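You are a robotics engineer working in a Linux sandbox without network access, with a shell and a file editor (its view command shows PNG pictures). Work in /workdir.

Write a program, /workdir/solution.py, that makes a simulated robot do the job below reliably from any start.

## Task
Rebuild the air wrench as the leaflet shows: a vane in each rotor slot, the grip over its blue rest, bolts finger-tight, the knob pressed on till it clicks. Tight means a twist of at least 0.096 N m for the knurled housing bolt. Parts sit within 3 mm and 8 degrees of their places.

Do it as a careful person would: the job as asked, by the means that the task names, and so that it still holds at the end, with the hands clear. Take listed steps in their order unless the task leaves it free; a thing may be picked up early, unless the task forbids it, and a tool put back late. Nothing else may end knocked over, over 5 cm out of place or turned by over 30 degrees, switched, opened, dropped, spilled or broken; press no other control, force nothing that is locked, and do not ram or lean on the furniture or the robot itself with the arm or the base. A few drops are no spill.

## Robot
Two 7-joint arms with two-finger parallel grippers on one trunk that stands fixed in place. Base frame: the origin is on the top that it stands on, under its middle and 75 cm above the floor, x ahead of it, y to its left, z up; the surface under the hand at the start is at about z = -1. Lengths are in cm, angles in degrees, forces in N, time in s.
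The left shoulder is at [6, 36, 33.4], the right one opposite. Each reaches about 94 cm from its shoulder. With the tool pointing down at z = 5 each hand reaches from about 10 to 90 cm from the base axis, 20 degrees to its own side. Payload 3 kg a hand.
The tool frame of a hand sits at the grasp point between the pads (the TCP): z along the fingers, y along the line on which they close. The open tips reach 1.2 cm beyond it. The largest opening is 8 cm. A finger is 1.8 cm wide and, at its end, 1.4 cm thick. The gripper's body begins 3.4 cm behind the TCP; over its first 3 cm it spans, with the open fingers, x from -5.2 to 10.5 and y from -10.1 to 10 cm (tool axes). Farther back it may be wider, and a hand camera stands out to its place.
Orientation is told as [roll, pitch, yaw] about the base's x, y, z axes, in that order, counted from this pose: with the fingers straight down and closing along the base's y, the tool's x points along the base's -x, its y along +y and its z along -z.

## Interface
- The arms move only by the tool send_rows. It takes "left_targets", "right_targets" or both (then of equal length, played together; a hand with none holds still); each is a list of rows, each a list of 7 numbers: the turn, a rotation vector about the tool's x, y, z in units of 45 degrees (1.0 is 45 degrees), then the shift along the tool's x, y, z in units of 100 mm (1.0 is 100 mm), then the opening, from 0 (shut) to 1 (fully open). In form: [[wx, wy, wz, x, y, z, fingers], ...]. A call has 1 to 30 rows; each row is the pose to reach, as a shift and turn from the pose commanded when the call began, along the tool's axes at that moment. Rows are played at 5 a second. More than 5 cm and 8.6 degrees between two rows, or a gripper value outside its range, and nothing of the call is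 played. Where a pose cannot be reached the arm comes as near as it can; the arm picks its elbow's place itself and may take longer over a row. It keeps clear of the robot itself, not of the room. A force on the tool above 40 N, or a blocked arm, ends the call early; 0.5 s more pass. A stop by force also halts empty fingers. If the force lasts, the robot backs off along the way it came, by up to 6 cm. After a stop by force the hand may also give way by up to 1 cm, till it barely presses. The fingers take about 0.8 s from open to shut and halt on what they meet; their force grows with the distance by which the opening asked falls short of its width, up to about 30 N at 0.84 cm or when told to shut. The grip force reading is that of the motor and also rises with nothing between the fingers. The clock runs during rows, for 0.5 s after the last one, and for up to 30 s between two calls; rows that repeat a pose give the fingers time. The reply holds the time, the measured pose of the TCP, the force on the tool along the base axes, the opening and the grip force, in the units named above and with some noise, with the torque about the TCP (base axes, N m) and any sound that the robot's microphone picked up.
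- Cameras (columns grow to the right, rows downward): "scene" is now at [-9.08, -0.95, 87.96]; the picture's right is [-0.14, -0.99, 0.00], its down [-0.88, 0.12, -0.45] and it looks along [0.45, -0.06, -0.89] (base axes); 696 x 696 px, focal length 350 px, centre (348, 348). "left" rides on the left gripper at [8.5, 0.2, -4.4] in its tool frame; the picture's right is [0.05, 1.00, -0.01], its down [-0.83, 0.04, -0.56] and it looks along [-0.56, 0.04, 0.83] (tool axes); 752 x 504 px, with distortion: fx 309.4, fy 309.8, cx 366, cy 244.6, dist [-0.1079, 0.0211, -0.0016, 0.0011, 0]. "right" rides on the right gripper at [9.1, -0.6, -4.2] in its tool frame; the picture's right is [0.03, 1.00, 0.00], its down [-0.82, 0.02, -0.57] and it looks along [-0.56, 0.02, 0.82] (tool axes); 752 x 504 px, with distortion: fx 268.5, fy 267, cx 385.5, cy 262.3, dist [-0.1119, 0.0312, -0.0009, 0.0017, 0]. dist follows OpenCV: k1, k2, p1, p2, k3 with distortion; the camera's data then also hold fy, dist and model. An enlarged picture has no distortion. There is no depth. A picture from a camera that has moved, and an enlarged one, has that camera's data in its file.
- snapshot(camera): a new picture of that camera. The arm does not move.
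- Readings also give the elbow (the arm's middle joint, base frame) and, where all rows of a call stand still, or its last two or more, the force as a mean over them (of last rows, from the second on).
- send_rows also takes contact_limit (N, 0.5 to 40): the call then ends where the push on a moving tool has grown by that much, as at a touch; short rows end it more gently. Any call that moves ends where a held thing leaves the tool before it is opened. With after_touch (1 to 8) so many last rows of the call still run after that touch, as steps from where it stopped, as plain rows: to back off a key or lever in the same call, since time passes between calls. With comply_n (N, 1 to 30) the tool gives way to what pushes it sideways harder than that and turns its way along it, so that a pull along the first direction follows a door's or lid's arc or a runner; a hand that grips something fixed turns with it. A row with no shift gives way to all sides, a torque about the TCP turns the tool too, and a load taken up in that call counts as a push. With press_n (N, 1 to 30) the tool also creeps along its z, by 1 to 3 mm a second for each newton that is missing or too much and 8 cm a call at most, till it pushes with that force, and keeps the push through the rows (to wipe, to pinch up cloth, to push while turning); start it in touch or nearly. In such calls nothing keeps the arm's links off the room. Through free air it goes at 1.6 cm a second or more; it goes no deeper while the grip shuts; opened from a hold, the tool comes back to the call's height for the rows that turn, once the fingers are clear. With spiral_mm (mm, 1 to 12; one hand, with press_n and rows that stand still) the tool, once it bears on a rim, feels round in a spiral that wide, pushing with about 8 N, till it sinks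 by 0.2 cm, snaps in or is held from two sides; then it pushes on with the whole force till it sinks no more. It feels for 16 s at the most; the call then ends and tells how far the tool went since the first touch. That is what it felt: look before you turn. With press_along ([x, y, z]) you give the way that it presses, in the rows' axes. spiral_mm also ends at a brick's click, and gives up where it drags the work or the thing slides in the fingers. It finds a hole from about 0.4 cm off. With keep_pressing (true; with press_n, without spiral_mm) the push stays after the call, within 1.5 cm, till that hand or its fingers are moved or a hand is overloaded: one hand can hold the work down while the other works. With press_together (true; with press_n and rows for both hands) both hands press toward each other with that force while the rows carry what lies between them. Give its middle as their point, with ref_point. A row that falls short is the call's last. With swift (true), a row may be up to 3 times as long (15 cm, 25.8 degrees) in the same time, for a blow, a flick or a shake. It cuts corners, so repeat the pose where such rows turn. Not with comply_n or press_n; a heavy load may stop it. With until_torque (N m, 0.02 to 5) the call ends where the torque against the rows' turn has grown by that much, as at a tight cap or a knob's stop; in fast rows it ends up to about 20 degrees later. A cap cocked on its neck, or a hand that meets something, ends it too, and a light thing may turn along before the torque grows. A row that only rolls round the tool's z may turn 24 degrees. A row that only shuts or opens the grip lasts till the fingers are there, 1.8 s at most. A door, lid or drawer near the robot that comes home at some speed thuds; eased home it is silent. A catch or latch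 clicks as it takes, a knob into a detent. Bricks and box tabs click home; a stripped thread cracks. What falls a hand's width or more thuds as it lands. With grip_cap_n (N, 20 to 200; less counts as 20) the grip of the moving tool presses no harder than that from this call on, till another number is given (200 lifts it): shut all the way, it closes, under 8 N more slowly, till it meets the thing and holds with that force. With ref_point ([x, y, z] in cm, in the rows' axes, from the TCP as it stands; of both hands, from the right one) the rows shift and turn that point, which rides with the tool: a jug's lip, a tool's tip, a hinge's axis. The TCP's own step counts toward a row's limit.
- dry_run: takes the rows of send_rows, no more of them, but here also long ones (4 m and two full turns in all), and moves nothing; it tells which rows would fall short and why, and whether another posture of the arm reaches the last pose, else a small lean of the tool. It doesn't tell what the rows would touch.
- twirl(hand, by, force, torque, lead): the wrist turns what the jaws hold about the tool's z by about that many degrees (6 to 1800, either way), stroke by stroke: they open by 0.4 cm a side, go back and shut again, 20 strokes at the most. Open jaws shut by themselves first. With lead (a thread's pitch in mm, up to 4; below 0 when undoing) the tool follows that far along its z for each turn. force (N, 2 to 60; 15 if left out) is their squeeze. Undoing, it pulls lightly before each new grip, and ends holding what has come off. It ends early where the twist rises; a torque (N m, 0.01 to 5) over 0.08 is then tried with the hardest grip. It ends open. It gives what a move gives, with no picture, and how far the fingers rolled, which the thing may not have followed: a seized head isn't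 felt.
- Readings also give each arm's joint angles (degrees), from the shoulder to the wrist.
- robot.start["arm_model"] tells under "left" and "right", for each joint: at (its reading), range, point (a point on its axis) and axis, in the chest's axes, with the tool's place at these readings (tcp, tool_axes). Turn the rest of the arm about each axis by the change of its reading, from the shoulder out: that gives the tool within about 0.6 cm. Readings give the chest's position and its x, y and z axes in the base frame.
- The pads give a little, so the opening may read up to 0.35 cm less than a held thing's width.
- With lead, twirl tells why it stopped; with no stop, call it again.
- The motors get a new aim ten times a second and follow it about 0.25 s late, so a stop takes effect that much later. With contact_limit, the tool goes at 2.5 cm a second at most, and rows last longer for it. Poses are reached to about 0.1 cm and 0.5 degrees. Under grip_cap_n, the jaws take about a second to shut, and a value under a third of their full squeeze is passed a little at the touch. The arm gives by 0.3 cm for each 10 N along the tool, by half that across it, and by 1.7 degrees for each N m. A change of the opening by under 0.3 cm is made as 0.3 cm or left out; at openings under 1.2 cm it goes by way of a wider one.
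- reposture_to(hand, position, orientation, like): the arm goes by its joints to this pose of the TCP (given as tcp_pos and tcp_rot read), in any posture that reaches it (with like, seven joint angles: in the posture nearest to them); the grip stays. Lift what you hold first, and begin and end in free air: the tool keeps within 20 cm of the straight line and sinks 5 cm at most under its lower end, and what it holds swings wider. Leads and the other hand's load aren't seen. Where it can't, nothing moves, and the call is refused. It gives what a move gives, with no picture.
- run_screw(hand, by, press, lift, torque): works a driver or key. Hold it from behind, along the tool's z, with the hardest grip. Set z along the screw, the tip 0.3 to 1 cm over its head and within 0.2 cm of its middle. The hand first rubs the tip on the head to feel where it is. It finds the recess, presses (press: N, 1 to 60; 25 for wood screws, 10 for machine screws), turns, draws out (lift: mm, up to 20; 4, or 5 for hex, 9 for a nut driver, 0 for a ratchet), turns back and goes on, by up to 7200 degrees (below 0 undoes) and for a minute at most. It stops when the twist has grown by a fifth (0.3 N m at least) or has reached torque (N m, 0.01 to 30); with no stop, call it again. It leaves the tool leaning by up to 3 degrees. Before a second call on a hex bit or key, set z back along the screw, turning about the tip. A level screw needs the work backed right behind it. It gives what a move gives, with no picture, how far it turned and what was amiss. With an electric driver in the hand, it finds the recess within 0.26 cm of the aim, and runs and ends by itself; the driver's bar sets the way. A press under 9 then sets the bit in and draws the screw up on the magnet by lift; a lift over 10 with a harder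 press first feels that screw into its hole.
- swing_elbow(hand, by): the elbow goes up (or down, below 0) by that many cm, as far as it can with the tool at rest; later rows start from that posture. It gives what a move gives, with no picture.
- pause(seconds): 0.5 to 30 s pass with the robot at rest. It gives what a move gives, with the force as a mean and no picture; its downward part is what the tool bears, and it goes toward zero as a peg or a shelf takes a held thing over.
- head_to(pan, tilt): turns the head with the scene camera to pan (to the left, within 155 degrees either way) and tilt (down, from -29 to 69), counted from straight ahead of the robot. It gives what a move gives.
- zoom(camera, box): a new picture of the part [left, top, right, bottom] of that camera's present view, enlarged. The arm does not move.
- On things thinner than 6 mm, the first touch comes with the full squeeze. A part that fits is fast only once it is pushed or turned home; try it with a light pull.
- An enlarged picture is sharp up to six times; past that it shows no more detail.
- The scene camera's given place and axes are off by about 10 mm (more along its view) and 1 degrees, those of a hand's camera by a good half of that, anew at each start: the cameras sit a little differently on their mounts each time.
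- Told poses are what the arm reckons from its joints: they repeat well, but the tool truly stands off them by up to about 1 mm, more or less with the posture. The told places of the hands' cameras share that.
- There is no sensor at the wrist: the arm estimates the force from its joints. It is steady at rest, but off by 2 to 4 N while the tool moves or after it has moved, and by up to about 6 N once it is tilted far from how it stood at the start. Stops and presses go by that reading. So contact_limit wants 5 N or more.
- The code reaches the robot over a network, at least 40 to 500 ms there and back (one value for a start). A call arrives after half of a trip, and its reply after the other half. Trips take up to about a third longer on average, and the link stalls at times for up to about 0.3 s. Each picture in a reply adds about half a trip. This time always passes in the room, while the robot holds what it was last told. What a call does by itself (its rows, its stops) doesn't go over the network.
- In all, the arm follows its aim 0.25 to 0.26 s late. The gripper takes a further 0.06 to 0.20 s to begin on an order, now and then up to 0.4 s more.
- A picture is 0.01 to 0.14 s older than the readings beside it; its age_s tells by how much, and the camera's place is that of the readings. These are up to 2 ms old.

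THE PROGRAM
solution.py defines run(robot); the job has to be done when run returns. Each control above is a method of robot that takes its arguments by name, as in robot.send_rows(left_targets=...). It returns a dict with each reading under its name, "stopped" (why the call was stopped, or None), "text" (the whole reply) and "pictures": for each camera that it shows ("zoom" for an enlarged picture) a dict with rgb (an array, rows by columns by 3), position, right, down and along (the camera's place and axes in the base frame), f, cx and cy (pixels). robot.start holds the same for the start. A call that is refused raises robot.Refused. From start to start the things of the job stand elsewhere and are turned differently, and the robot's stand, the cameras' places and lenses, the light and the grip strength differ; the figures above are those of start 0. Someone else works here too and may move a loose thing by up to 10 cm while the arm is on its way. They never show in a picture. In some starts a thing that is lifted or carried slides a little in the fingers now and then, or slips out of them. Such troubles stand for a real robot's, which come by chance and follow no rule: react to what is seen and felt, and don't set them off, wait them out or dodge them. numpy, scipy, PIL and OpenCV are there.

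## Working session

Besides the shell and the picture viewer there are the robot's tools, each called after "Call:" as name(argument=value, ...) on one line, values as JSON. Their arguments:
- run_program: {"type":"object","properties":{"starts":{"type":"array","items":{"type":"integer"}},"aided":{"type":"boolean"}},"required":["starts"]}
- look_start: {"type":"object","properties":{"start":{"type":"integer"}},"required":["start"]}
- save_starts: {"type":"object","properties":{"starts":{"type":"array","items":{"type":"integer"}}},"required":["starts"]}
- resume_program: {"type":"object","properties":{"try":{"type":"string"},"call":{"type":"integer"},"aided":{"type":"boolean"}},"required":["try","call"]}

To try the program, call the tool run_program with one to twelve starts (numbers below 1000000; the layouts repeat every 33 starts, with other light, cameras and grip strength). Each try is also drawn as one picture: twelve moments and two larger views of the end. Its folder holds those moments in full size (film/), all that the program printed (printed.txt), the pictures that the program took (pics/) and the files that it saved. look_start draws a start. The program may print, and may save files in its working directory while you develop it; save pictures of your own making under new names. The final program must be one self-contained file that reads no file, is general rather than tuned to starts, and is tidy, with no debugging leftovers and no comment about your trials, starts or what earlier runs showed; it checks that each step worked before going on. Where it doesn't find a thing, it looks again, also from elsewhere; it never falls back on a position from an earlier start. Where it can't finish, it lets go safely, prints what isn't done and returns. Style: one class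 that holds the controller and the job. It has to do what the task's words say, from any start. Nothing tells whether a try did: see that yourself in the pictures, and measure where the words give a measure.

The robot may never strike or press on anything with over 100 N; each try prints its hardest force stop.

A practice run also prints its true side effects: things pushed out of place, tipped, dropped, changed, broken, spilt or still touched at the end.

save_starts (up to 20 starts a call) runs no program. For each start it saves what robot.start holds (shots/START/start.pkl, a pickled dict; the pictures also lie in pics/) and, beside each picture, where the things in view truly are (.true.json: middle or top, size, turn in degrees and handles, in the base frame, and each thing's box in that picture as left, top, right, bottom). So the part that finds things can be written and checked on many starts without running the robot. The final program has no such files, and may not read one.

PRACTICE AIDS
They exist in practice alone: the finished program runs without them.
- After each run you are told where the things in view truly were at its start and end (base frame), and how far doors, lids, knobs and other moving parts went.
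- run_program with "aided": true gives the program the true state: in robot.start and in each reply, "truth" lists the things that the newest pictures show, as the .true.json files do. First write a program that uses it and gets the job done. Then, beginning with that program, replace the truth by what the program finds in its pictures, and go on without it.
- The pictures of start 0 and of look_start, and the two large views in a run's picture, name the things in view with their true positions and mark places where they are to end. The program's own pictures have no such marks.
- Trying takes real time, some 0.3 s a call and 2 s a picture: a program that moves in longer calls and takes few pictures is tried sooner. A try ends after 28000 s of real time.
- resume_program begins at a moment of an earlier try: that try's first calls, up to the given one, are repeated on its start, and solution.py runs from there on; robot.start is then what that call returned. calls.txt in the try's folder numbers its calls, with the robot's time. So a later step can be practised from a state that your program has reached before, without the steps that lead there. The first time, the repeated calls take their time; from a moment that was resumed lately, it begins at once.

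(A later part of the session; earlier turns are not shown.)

```bash
cd /workdir; ls; wc -l src/*.py
```

```text
dev
mont.py
pics
runs
shots
solution.py
src
src_032
src_034
src_037
src_038
start0
tab.py
   178 src/a_geometry.py
   301 src/b_parts.py
   495 src/c_vision.py
   441 src/d_robot.py
   683 src/e_job.py
  2098 total
```

```bash
cd /workdir; cat src/a_geometry.py src/b_parts.py
```

```text
"""Rebuilds the air wrench in the order of its leaflet.

Every part is known by its shape. The shapes are found in the pictures by their edges, picked up
with a grip that suits both the bench and the seat, measured again in the hand by two cameras,
lowered by touch and looked at once more. Lengths are in cm, angles in degrees.
"""
from types import SimpleNamespace as Record

import cv2
import numpy as np
from numpy.linalg import inv, norm
from scipy.ndimage import gaussian_filter1d, maximum_filter1d
from scipy.optimize import least_squares
from scipy.spatial.transform import Rotation


# ---------------------------------------------------------------- poses

def pose(x=0.0, y=0.0, z=0.0, yaw=0.0, pitch=0.0, roll=0.0):
    T = np.eye(4)
    T[:3, :3] = Rotation.from_euler('xyz', [roll, pitch, yaw], degrees=True).as_matrix()
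    T[:3, 3] = x, y, z
    return T


def twist(shift, turn):
    T = pose(*shift)
    T[:3, :3] = Rotation.from_rotvec(np.radians(turn)).as_matrix()
    return T


def turn_of(T):
    return np.degrees(Rotation.from_matrix(T[..., :3, :3]).as_rotvec())


def yaw_of(T):
    return np.degrees(np.arctan2(T[..., 1, 0] - T[..., 0, 1], T[..., 0, 0] + T[..., 1, 1]))


def lean_of(T):
    return np.degrees(np.arccos(np.clip(T[..., 2, 2], -1, 1)))


def wrap(angle, period=360):
    return (angle + period / 2) % period - period / 2


def raised(T, height):
    T = T.copy()
    T[..., 2, 3] += height
    return T


def between(A, B, share):
    step = inv(A) @ B
    return A @ twist(share * step[:3, 3], share * turn_of(step))


def apply(T, points):
    points = np.asarray(points, float)
    if T.ndim == 2:
        return points @ T[:3, :3].T + T[:3, 3]
    return points @ T[:, :3, :3].transpose(0, 2, 1) + T[:, None, :3, 3]


def miss(T, goal, point):
    """How far sideways a point that rides on T is from where it would be at the goal; turns count too."""
    off = T @ inv(goal)
    return max(norm((apply(off, point) - point)[:2]), norm(turn_of(off)) / 14)


def alike(A, B, tolerance=0.35):
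    return abs(A - B)[:3, :3].max() < tolerance and norm((A - B)[:3, 3]) < 10


def unit(v):
    return v / (norm(v, axis=-1, keepdims=True) + 1e-12)


def lattice(xs, ys, zs):
    return np.stack(np.meshgrid(xs, ys, zs), -1).reshape(-1, 3)


def polar(radius, angle):
    return radius * np.cos(np.radians(angle)), radius * np.sin(np.radians(angle))


# ---------------------------------------------------------------- shapes
# A shape tells which points lie in it and lists its edges as rows of point, direction and
# radius. A row with a radius lies on an axis and stands for the outline of the drum around it.

def circle(radius, z, at=(0, 0)):
    x, y = polar(1, np.linspace(0, 360, int(20 + 18 * radius), endpoint=False))
    return np.c_[at[0] + radius * x, at[1] + radius * y, z + 0 * x, -y, x, 0 * x, 0 * x]


def line(a, b, radius=0.0, spacing=0.35):
    a, b = np.array(a, float), np.array(b, float)
    count = int(1.5 + norm(b - a) / spacing)
    points = a + (np.arange(count)[:, None] + 0.5) / count * (b - a)
    return np.c_[points, np.tile([*unit(b - a), radius], (count, 1))]


def lathe(*profile, at=(0, 0)):
    """A turned shape, from (radius, z) pairs that run upward."""
    radii, heights = np.array(profile, float).T
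    edges = [circle(r, z, at) for r, z in profile]
    for (r, low), (r_next, high) in zip(profile, profile[1:]):
        if r == r_next:
            edges += [line((*at, low), (*at, high), side * r, 0.15) for side in (-1, 1)]

    def has(P):
        return (P[:, 0] - at[0]) ** 2 + (P[:, 1] - at[1]) ** 2 < np.interp(P[:, 2], heights, radii, 0, 0) ** 2
    return Record(has=has, edges=np.vstack(edges))


def prism(outline, low, high, frame=np.eye(4), spacing=0.35):
    outline = np.array(outline, float)
    corner, grain = outline.min(0) - 0.1, np.ptp(outline, axis=0).max() / 1500
    stencil = np.zeros(((outline.max(0) + 0.1 - corner) / grain).astype(int)[::-1], np.uint8)
    cv2.fillPoly(stencil, [((outline - corner) / grain).astype(np.int32)], 1)
    edges = np.vstack([line(*ends, spacing=spacing) for a, b in zip(outline, np.roll(outline, -1, 0))
                       for ends in (((*a, low), (*b, low)), ((*a, high), (*b, high)), ((*a, low), (*a, high)))])
    edges[:, :6] = np.c_[apply(frame, edges[:, :3]), edges[:, 3:6] @ frame[:3, :3].T]

    def has(P):
        P = apply(inv(frame), P)
        u, v = np.clip((P[:, :2] - corner) / grain, 0, np.array(stencil.shape[::-1]) - 1).astype(int).T
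        return (stencil[v, u] > 0) & (P[:, 2] >= low) & (P[:, 2] <= high)
    return Record(has=has, edges=edges)


def box(x0, x1, y0, y1, z0, z1, spacing=0.35):
    return prism([(x0, y0), (x1, y0), (x1, y1), (x0, y1)], z0, z1, spacing=spacing)


def solid(add=(), cut=(), paint=(), rough=()):
    """Joins shapes. Painted lines count as edges; rough shapes take up room but give no edges."""
    corners = np.vstack([s.edges[:, :3] for s in (*add, *rough)])
    low, high = corners.min(0) - 0.2, corners.max(0) + 0.2

    def has(points):
        inside = ((points > low) & (points < high)).all(-1)
        P = points[inside]
        filled = np.any([s.has(P) for s in (*add, *rough)], 0)
        for s in cut:
            filled &= ~s.has(P)
        inside[inside] = filled
        return inside

    edges = np.vstack([np.zeros((0, 7))] + [s.edges for s in (*add, *cut)])
    a = unit(np.cross(edges[:, 3:6], (0.31, 0.17, 0.93)))
    b = np.cross(edges[:, 3:6], a)
    x, y = polar(0.02, np.arange(0, 360, 10)[:, None, None])
    filled = has(edges[:, :3] + x * a + y * b).mean(0)
    sharp = (filled > 0.1) & (filled < 0.92) & (abs(filled - 0.5) > 0.07)
    grid = np.stack(np.meshgrid(*(np.arange(p, q, 0.17) for p, q in zip(low, high))), -1)
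    full = has(grid)
    skin = full & ~np.all([np.roll(full, s, axis) for s in (-1, 1) for axis in range(3)], 0)
    return Record(has=has, edges=np.vstack([edges[sharp | (edges[:, 6] != 0)], *paint]),
                  skin=np.vstack([grid[skin], edges[sharp, :3], *(s.edges[:, :3] for s in rough)]))


def seen_edges(shape, T, eye, hiders=(), every=1):
    """The edge points of a shape at T that can be seen from the eye, with their directions."""
    edges = shape.edges[::every]
    own_eye = apply(inv(T), eye)
    out = unit(np.cross(edges[:, 3:6], own_eye - edges[:, :3])) * np.sign(edges[:, 6:])
    P = edges[:, :3] + abs(edges[:, 6:]) * out
    seen = (edges[:, 6] == 0) | (shape.has(P - 0.02 * out) & ~shape.has(P + 0.02 * out))
    steps = np.r_[0.04, 0.08, np.arange(0.13, 2, 0.1), np.arange(2, 13, 0.25)][:, None, None]
    seen &= ~shape.has(P + steps * unit(own_eye - P)).any(0)
    P, directions = apply(T, P[seen]), edges[seen, 3:6] @ T[:3, :3].T
    for other in hiders:
        Q, other_eye = apply(inv(other.pose), P), apply(inv(other.pose), eye)
        seen = ~other.kind.shape.has(Q + steps[4:] * unit(other_eye - Q)).any(0)
        P, directions = P[seen], directions[seen]
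    return P, directions


# ---------------------------------------------------------------- the parts

def chamfered(radius, low, high, chamfer, at=(0, 0)):
    ends = radius - chamfer
    return lathe((ends, low), (radius, low + abs(chamfer)), (radius, high - abs(chamfer)), (ends, high), at=at)


def drum(radius, low, high, at=(0, 0)):
    return lathe((radius, low), (radius, high), at=at)


def ring(radius, z):
    return circle(radius, z)[::2, :3]


def lying(radius, length):
    return pose(-length / 2, 0, radius, pitch=90)


def kind(name, shape, colours, period=0, rests=(), brinks=(), roughness=0.0, reversible=False):
    """period: the turn after which the part looks the same again, 0 if it is round.

    rests: how it may lie when it is not upright. brinks: poses on edge from which it falls upright.
    """
    return Record(name=name, shape=shape, colours=colours, period=period, rests=[np.eye(4), *rests], brinks=brinks,
                  roughness=roughness, reversible=reversible, height=shape.skin[:, 2].max())


def wooden(name, x, y, z, *foot):
    """A bar on the bench. Its ends are drawn more densely, since they alone fix it lengthwise."""
    ends = [line((end, -y, z + 0.01), (end, y, z + 0.01), spacing=y / 25) for end in (-x, x)]
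    shape = solid([box(-x, x, -y, y, 0, z), *foot], paint=ends)
    return kind(name, shape, dict(wood=shape.edges[:, :3] * (0.98, 0.9, 1)), period=180)


PIN_AT = (2.42, 0)
BOLTS_AT = [polar(3.555, a) for a in (0, 120, 240)]
LOBES = [polar(4.25 if abs(a) < 5 else 3.41, a + third)
         for third in (0, 120, 240) for a in (-4.4, 4.4, 22.2, 41, 60, 79, 97.8)]
SLOTTED = [apply(pose(yaw=a), (x, y, 0))[:2] for a in range(0, 360, 60)
           for x, y in [(1.984, -0.25), (0.862, -0.25), (0.862, 0.25), (1.984, 0.25), polar(2, 22), polar(2, 38)]]
BLADE = [(0.4, 0), (0.5, 0.1), (0.5, 4.2), (0.4, 4.3), (-0.4, 4.3), (-0.5, 4.2), (-0.5, 0.1), (-0.4, 0)]
GRIP_CORE = lattice(np.arange(-12.5, -7), (-1, 0, 1), 3.8)
NOSE_HEIGHT = 6.07

NOSE = kind('nose', solid(
    [prism(LOBES, -1.1, 0)],
    [drum(2.85, -0.3, 0), drum(1.42, -1.1, -0.3), drum(0.7, -4, -1.1), drum(0.207, -1.1, -0.3, PIN_AT),
     *(drum(0.29, -1.1, 0, at) for at in BOLTS_AT)],
    rough=[drum(3.1, -2.4, -1.1), box(-13.6, 6.1, -5.1, 5.1, -6.07, -5.28), box(-2.3, 2.3, -4.3, 4.3, -5.3, -2.2),
           box(-11.8, -9.2, -1.6, 1.6, -5.3, 2), *(drum(0.6, -5.3, -4.8, (x, y)) for x in (-12.5, 5) for y in (-4, 4))]),
    dict(steel=ring(2.2, -0.3), blue=[(x, y, -5.3) for x in (-9.5, -8, -6.5) for y in (-3.5, 0, 3.5)]), period=360)
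NOSE.rests = [pose(z=NOSE_HEIGHT)]
RACK = wooden('rack', 10.5, 1, 2.32, box(-11.26, 11.26, -1.75, 1.75, 0, 0.6))
BLOCK = wooden('block', 11.3, 2.5, 3)

PIN = kind('pin', solid([chamfered(0.2, 0, 6.6, 0.1)]), {}, rests=[lying(0.2, 6.6)], reversible=True)
BEARING = kind('bearing', solid([chamfered(1.4, 0, 0.8, 0.083)], [chamfered(0.6, 0, 0.8, -0.083)],
                                paint=[circle(0.87, 0.81), circle(1.136, 0.81)]),
               dict(red=ring(1, 0.8), not_red=ring(0.3, 0.8)), reversible=True)
FRONT = kind('front plate', solid([drum(2.8, 0, 0.8)], [drum(0.636, 0, 0.8), drum(0.22, 0, 0.8, PIN_AT)]),
             dict(yellow=ring(1.8, 0.8)), period=360, reversible=True)
ROTOR = kind('rotor', solid([prism(SLOTTED, 2.15, 6.45, spacing=0.25), chamfered(0.585, 0, 8.05, 0.18)]),
             dict(steel=ring(1.5, 6.45)), period=60, rests=[lying(2, 8.05) @ pose(yaw=a) for a in (0, 30)])
CYLINDER = kind('cylinder', solid([drum(2.8, 0, 4.4)], [drum(2.27, 0, 4.4, (-0.22, 0)), drum(0.224, 0, 4.4, PIN_AT)]),
                dict(dark=ring(1.5, 4.4)), period=360, rests=[lying(2.8, 4.4)], reversible=True)
VANE = kind('vane', solid([prism(BLADE, -0.125, 0.125, pose(roll=90), spacing=0.16)]),
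            dict(orange=[(x, 0, z) for x in (-0.25, 0, 0.25) for z in (3.6, 4, 4.25)]), period=180,
            rests=[pose(0, 2.15, 0.125, roll=90)], reversible=True)
REAR = kind('rear plate', solid(
    [drum(2.8, 0, 0.8), drum(1.85, 0.8, 1.6)],
    [lathe((1.42, 0.8), (1.42, 1.5), (1.52, 1.6)), drum(0.636, 0, 0.8), drum(0.221, 0, 0.8, PIN_AT)]),
    dict(steel=ring(2.3, 0.8)), period=360, rests=[pose(z=1.6, roll=180)], brinks=[pose(z=2.73, pitch=77)])
HOUSING = kind('housing', solid(
    [prism(LOBES, 0, 6.6)], [drum(2.83, 0, 6.6), *(drum(0.275, 0, 6.6, at) for at in BOLTS_AT)],
    rough=[box(-6.3, -3.3, -1.5, 1.5, 1, 5.8), box(-14, -6.3, -1.6, 1.6, 1.9, 5.4), box(-16.6, -14, -0.7, 0.7, 2.9, 4.3)]),
    dict(teal=[*ring(3.1, 6.6)[::5], *lattice((-4.4, -5, -5.6), (-0.8, 0, 0.8), 5)], dark=GRIP_CORE, black=GRIP_CORE), period=360)
HOUSING.rests = [pose(z=0.3, pitch=-5), *(pose(z=4.05, pitch=-10, roll=roll) for roll in (90, -90))]
COVER = kind('cover', solid(
    [prism(LOBES, 0, 0.6), lathe((1.3, 0.6), (1.3, 1.5), (1.2, 1.6)), lathe((0.4, 1.6), (0.4, 2.45), (0.285, 2.6))],
    [drum(0.289, 0, 0.6, at) for at in BOLTS_AT]), dict(dark=ring(2.6, 0.6)), period=120, brinks=[pose(z=3.2, pitch=-70)])
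BOLT = kind('bolt', solid([chamfered(0.24, 0, 8.1, 0.1), lathe((0.67, 8), (0.67, 9.69), (0.56, 9.8))]), {},
            rests=[pose(-4.9, 0, 0.24, pitch=87)], roughness=0.15)
KNOB = kind('knob', solid([lathe((1.173, 0), (1.173, 1.43), (1.03, 1.6))], [drum(0.42, 0, 1)]),
            dict(red=[*ring(0.7, 1.6), *ring(0.2, 1.6)]), rests=[lying(1.2, 1.6), pose(z=1.6, roll=180)], roughness=0.2)
THIN = PIN, BOLT, VANE
KEYED = FRONT, REAR, CYLINDER, ROTOR

BASE_PLATES = kind('base plates', solid(
    rough=[box(-4, 15.9, y, y + 20, -1, 0.1) for y in (-46, 26)],
    paint=[line((15.9, 26 * side, 0), (x, y * side, 0)) for side in (-1, 1) for x, y in ((0, 26), (15.9, 40))]), {})


# ---------------------------------------------------------------- the hands and their grips
# A hand's frame has z up the wrist, the fingers closing along y and the camera on the side of -x.

TOOL_AXES = np.array([-1, 1, -1])
FINGER = kind('finger', solid(rough=[prism([(0, -1.2), (1.45, -1.2), (1.6, 0.6), (2.7, 2.6), (2.7, 3.4), (0, 3.4)],
                                           -0.92, 0.92, pose(yaw=90, roll=90))]), {})
PALM = kind('palm', solid(rough=[box(-1.9, 1.9, -10.2, 10.2, 3.4, 10.7)]), {})


def thinned(points, grain):
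    """One point for each cell of that size: the lowest."""
    points = points[np.argsort(points[:, 2])]
    return points[np.unique((points / grain).round(), axis=0, return_index=True)[1]]


FINGER_POINTS = np.array([(x, y, z) for x in np.linspace(-0.9, 0.9, 7) for z in np.arange(-1.2, 3.4, 0.4)
                          for y in np.linspace(0, np.interp(z, (-1.2, 0.6, 2.6), (1.45, 1.6, 2.7)), 6)])
PALM_POINTS = np.vstack([
    lattice(np.linspace(-1.85, 1.85, 7), np.linspace(-10.2, 10.2, 35), 3.5),
    [(side * (1.85 + (z - 3.5) * (0.23 - 0.011 * abs(y))), y, z) for side in (-1, 1) for y in np.linspace(-10.2, 10.2, 27) for z in range(4, 11)],
    lattice(np.linspace(3, 5.25, 4), np.linspace(-1.7, 1.7, 7), (4.4, 5.6, 6.8, 8.1)),
    apply(pose(-9.35, 0, 6.55, pitch=-34), lattice(*[np.linspace(-1.4, 1.4, 5)] * 3)), line((-8.3, 0, 6.8), (-3, 0, 8.8))[:, :3],
    lattice(np.linspace(-3.8, 3.8, 7), range(-9, -3), 11),
    *(circle(min(z / 2.4, 5.8), z)[::4, :3] for z in range(11, 34, 3))])
ARM_POINTS = np.vstack([*(apply(pose(y=y, roll=90), ring(5.3, 0)[::5]) for y in range(-5, 14, 3)),
                        *(apply(pose(x, 1, pitch=90), ring(6.5, 0)[::5]) for x in range(8, 27, 4))])
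SLIDES = sorted(lattice((0, -0.6, 0.6), (0, -0.6, 0.6, -1.2, 1.2, -1.8), np.arange(-45, 46, 9)),
                key=lambda slide: norm(slide / (0.7, 0.9, 14)))


def finger_points(*gaps):
    one = np.vstack([FINGER_POINTS + (0, gap / 2, 0) for gap in gaps])
    return np.vstack([one, one * (1, -1, 1)])


def grip(at, width, bite, yaws=None, cost=0.0, skew=0):
    """A pinch about a point of the part, or a height on its axis. That point lies `bite` above the fingertips."""
    return Record(at=at if np.ndim(at) else (0, 0, at), width=width, bite=bite, yaws=yaws, cost=cost, skew=skew,
                  opening=np.clip(width + 0.9 + abs(skew) / 21, 1.4, 8))


def askew(heights, width, bite, yaws=None):
    """Pinches of a thin lying part, also aslant: it swings into line as the fingers close, if they stand upright."""
    return [grip(at, width, bite, yaws, number / 4 + abs(skew) / 20, skew)
            for number, at in enumerate(heights) for skew in (0, -16, 16, -33, 33, -50, 50)]


def handling(kind, drop, rim, *grips, fallen):
    """drop: from how high over its seat the part may be let go. rim: how far off its axis it may be pressed."""
    kind.drop, kind.rim, kind.grips, kind.fallen_grips = drop, rim, grips, fallen


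ENDS, FACES, EDGES = 'ends', (0, 180), (90, 270)
handling(PIN, 0.3, 0, grip(4.6, 0.4, 1.0), grip(5.95, 0.4, 0.75, cost=1),
         fallen=[*askew((5.6, 4.5, 3.3), 0.4, 0.2), grip(3.3, 6.6, 0.2, ENDS, 3)])
handling(BEARING, 0.62, 0, grip(0.66, 2.8, 0.13), fallen=[grip(0.4, 2.8, 0.3), grip(0.4, 0.8, 0.3, ENDS)])
handling(FRONT, 0.7, 1.4, grip(0.55, 5.6, 0.25), fallen=[grip(0.4, 5.6, 0.5), grip(0.4, 0.8, -1, ENDS)])
handling(ROTOR, 0.3, 0, grip(5.6, 4, 0.8), grip(7.5, 1.17, 0.7, cost=0.5),
         fallen=[grip(5.6, 4, 1.1), grip(4.3, 4, 1.1, cost=0.5), grip(7.4, 1.17, 0.9, cost=0.5), grip(1, 1.17, 0.8, cost=1),
                 grip(4.3, 4, 0.5, cost=2)])
handling(CYLINDER, 0.3, 2.6, grip(3.6, 5.6, 0.8), fallen=[grip(3.2, 5.6, 1), grip(2.2, 4.4, 0, ENDS)])
handling(VANE, 3.1, 0.4, *(grip((x, 0, 3.85), 0.25, 0.45, FACES) for x in (-0.4, 0.4)),
         fallen=[grip(3.9, 1, 0.125, EDGES), *askew((3.2, 2.15), 1, 0.125, (*EDGES, 84, 96, 264, 276)),
                 grip(2.15, 4.3, 0.125, ENDS, 1), grip(3.8, 0.25, 0.45, FACES), grip(2.15, 0.25, 0.3, FACES)])
handling(REAR, 0.3, 1.6, grip(1.27, 3.7, 0.33), grip(0.52, 5.6, 0.28, cost=0.3), fallen=[grip(0.4, 5.6, 0.7), grip(1.2, 3.7, 0.4)])
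handling(HOUSING, 1.3, 3.2, grip((-4.9, 0, 4.4), 3, 0.9, (180,)), grip((-4.9, 0, 4.4), 3, 0.9, (0,), cost=5),
         grip((-3.05, 0, 6.3), 0.72, 0.33, EDGES, cost=3), grip((-3.05, 0, 6.43), 0.72, 0.33, EDGES, cost=7),
         fallen=[grip((-4.9, 0, 3.4), 3, 0.9, FACES), grip((-5.3, 0, 3.4), 4.8, 0.8, ENDS), grip((-3.05, 0, 0.3), 0.72, 0.5, EDGES, 3)])
handling(COVER, 0.1, 0, grip(1.25, 2.6, 0.38), grip(2.2, 0.8, 0.35, cost=1.5),
         fallen=[grip(1.3, 2.6, 0.4), grip(2.2, 0.8, 0.5, cost=1),
                 *(grip((*polar(0.42, a), 0.3), 7.6, 0.5, (a + 90, a + 270), 3) for a in (0, 120, 240))])
handling(BOLT, 0.5, 0, grip(9, 1.38, 0.7),
         fallen=[grip(8.9, 1.38, 0.6), *askew((6.5, 4, 1.5), 0.48, 0.25)])
handling(KNOB, 0.7, 0, grip(1, 2.35, 0.6), fallen=[grip(0.8, 2.35, 0.7), grip(0.8, 1.6, 0.6, ENDS, 1)])


def has_fallen(part):
    return lean_of(part.pose) > 20


def either_way_up(part):
    """The poses that a part may be said to have: both ends of some parts are alike."""
    poses = [part.pose, part.pose @ pose(z=part.kind.height, roll=180)]
    return [T for T in poses if lean_of(T) < 110] if part.kind.reversible else poses[:1]


def holds(part, finely=False):
    """Ways in which a hand fits on the part from above: for each grip, poses of the hand in the part's frame."""
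    up = part.pose[2, :3]
    all_tilts = range(-60, 61, 5) if finely or has_fallen(part) else (0, 10, -10, 20, -20, 30, -30, 45, -45, 55, -55)
    for g, fallen in [(g, False) for g in part.kind.grips] + [(g, True) for g in part.kind.fallen_grips if has_fallen(part)]:
        tilts = (0,) if g.skew else all_tilts
        shifts = [pose(*shift) for shift in lattice((0, -0.3, 0.3), 0, (0, 0.3)[:1 + (g.bite > 0.55)])][:None if finely else 1]
        if g.yaws is ENDS:
            turned = [pose(*g.at, roll=roll) for roll in (-90, 90)]
        else:
            level = has_fallen(part) * np.degrees(np.arctan2(up[1], up[0]))
            turned = [pose(*g.at, yaw) for yaw in g.yaws or level + np.arange(0, 360, 5 if finely else 10)]
        if fallen:
            turned = [T @ pose(pitch=np.degrees(np.arctan2(up @ T[:3, 0], up @ T[:3, 2]))) @ pose(yaw=g.skew) for T in turned]
            tilted = [pose(z=-g.bite, pitch=tilt) @ shift @ pose(-np.clip(tilt / 20, -0.9, 0.9), 0, 1.2)
                      for tilt in tilts for shift in ([np.eye(4)] if tilt else [pose(x) for x in (0, -0.6, 0.6)])]
        else:
            tilted = [pose(pitch=tilt) @ shift @ pose(-0.4 * np.sign(tilt) * (g.bite < 0.42), 0, 1.2 - g.bite)
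                      for tilt in tilts for shift in shifts]
        poses = (np.array(turned)[:, None] @ tilted).reshape(-1, 4, 4)
        bulk = np.vstack([finger_points(g.opening if g.skew else g.width + 0.3), PALM_POINTS[::3] - (0, 0, 0.3)])
        yield g, np.reshape([T for T in poses[upright(part.pose @ poses)] if not part.kind.shape.has(apply(T, bulk)).any()], (-1, 4, 4))


def upright(poses):
    return (lean_of(poses) < 62) & (abs(poses[:, 2, 1]) < 0.5)


def squared(held, g):
    """How a part comes to lie in the hand as the flat pads close on it."""
    if g.yaws is ENDS:
        across = held[:3, 2]
    else:
        across = held[:3, :3] @ pose(yaw=g.yaws[0])[:3, 1] if g.yaws else unit((0, 1, 0) - held[1, 2] * held[:3, 2])
    pinch = apply(held, g.at)
    return twist(pinch * (1, 0, 1), np.degrees(np.cross(across, (0, np.sign(across[1]), 0)))) @ pose(*-pinch) @ held


def sag(part, g):
    """How far a lying part may swing down when it is lifted by one end."""
    reach = norm(part.kind.shape.skin - g.at, axis=1)
    return has_fallen(part) * (norm(part.kind.shape.skin.mean(0) - g.at) > 1) * min(reach.max() - 1, 8)


def standoff(grasp):
    return raised(grasp @ pose(z=4), 2)


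def wrist_of(hand, H):
    """Where the flange and the wrist are from the shoulder, and how steeply the forearm rises toward the elbow."""
    up = H[..., :3, 2]
    flange = H[..., :3, 3] + 21 * up - hand.shoulder
    wrist = flange - 8.8 * unit(flange - (flange * up).sum(-1, keepdims=True) * up)
    span = norm(wrist, axis=-1)
    return flange, wrist, np.degrees(np.arccos(np.minimum((span ** 2 + 476) / (78.6 * span), 1)) - np.arcsin(wrist[..., 2] / span))


def wrist_state(hand, H):
    """How far the wrist is from the shoulder, how far it is bent back, and the yaw that the last joint has in mid-range."""
    flange, wrist, slope = wrist_of(hand, H)
    bend = slope - np.degrees(np.arcsin(0.999 * (H[..., :3, 2] * unit(flange * (1, 1, 0))).sum(-1))) - 78
    return norm(wrist, axis=-1), bend, np.degrees(np.arctan2(flange[..., 1], flange[..., 0])) - 45 * hand.side


def strain(hand, H):
    """How awkward poses are for an arm; infinite where they are out of its reach."""
    span, bend, easy_yaw = wrist_state(hand, H)
    swing = abs(wrap(yaw_of(H) - easy_yaw))
    cost = (swing / 135) ** 4 + (span - np.clip(span, 28, 64)) ** 2 / 25 + (lean_of(H) / 28) ** 2 + np.clip(bend - 10, 0, 45) ** 2 / 300
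    room = norm((H[..., :3, 3] + 24 * H[..., :3, 2] - hand.shoulder * (1, -1, 1))[..., :2], axis=-1)
    cost += np.maximum(27 - room, 0) / 3
    return np.where((span > 22.3) & (span < 70.5) & (swing < 156) & (room > 14), cost, np.inf)


# ---------------------------------------------------------------- heights over the bench

MAP_CORNER, MAP_CELL, MAP_SIZE = np.array([-20, -90]), 0.15, (720, 1200)
MARGINS = 0, 0.4, 0.9, 1.6
WALL = 99


def map_cells(points):
    cells = np.clip((points[..., :2] - MAP_CORNER) / MAP_CELL, 0, np.array(MAP_SIZE) - 1).astype(int)
    return cells[..., 0], cells[..., 1]


def stamp(heights, points):
    np.maximum.at(heights, map_cells(points), points[:, 2])


def shortfall(heights, poses, points):
    """By how much each pose has to rise before all its points are above the map."""
    P = apply(poses, points)
    return (heights[map_cells(P)] - P[..., 2]).max(-1)


def arm_shortfall(heights, hand, poses, swell=1.3):
    """The same for the wrist and the forearm, swollen since the elbow may swing. The robot keeps them clear of itself."""
    flange, wrist, slope = wrist_of(hand, poses)
    run, rise = polar(1, slope[..., None])
    back, left = rise * (0, 0, 1) - run * unit(wrist * (1, 1, 0)), np.cross(poses[..., :3, 2], unit(flange - wrist))
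    P = apply(np.stack([back, left, np.cross(back, left), hand.shoulder + wrist], -1), swell * ARM_POINTS)
    return (heights[map_cells(P)] * (P[..., 0] > 16) - P[..., 2]).max(-1)


def hidden(heights, eye, points):
    """The share of the points that the things on the map hide from the eye."""
    rays = points + unit(eye - points) * np.arange(1, 16, 0.4)[:, None, None]
    return (heights[map_cells(rays)] > rays[..., 2]).any(0).mean()


def narrowly(relief):
    """The same maps with smaller margins, for when there is no other way."""
    return relief[:1] + relief[:3]


def hand_shortfalls(relief, poses, *gaps):
    """The shortfalls of a whole hand: with no margin to the sides, a small one and a wide one."""
    return np.array([np.maximum(shortfall(relief[k], poses, finger_points(*gaps)),
                                shortfall(relief[k + 1], poses, PALM_POINTS) + 0.2 + 0.3 * k) for k in range(len(relief) - 1)])
```

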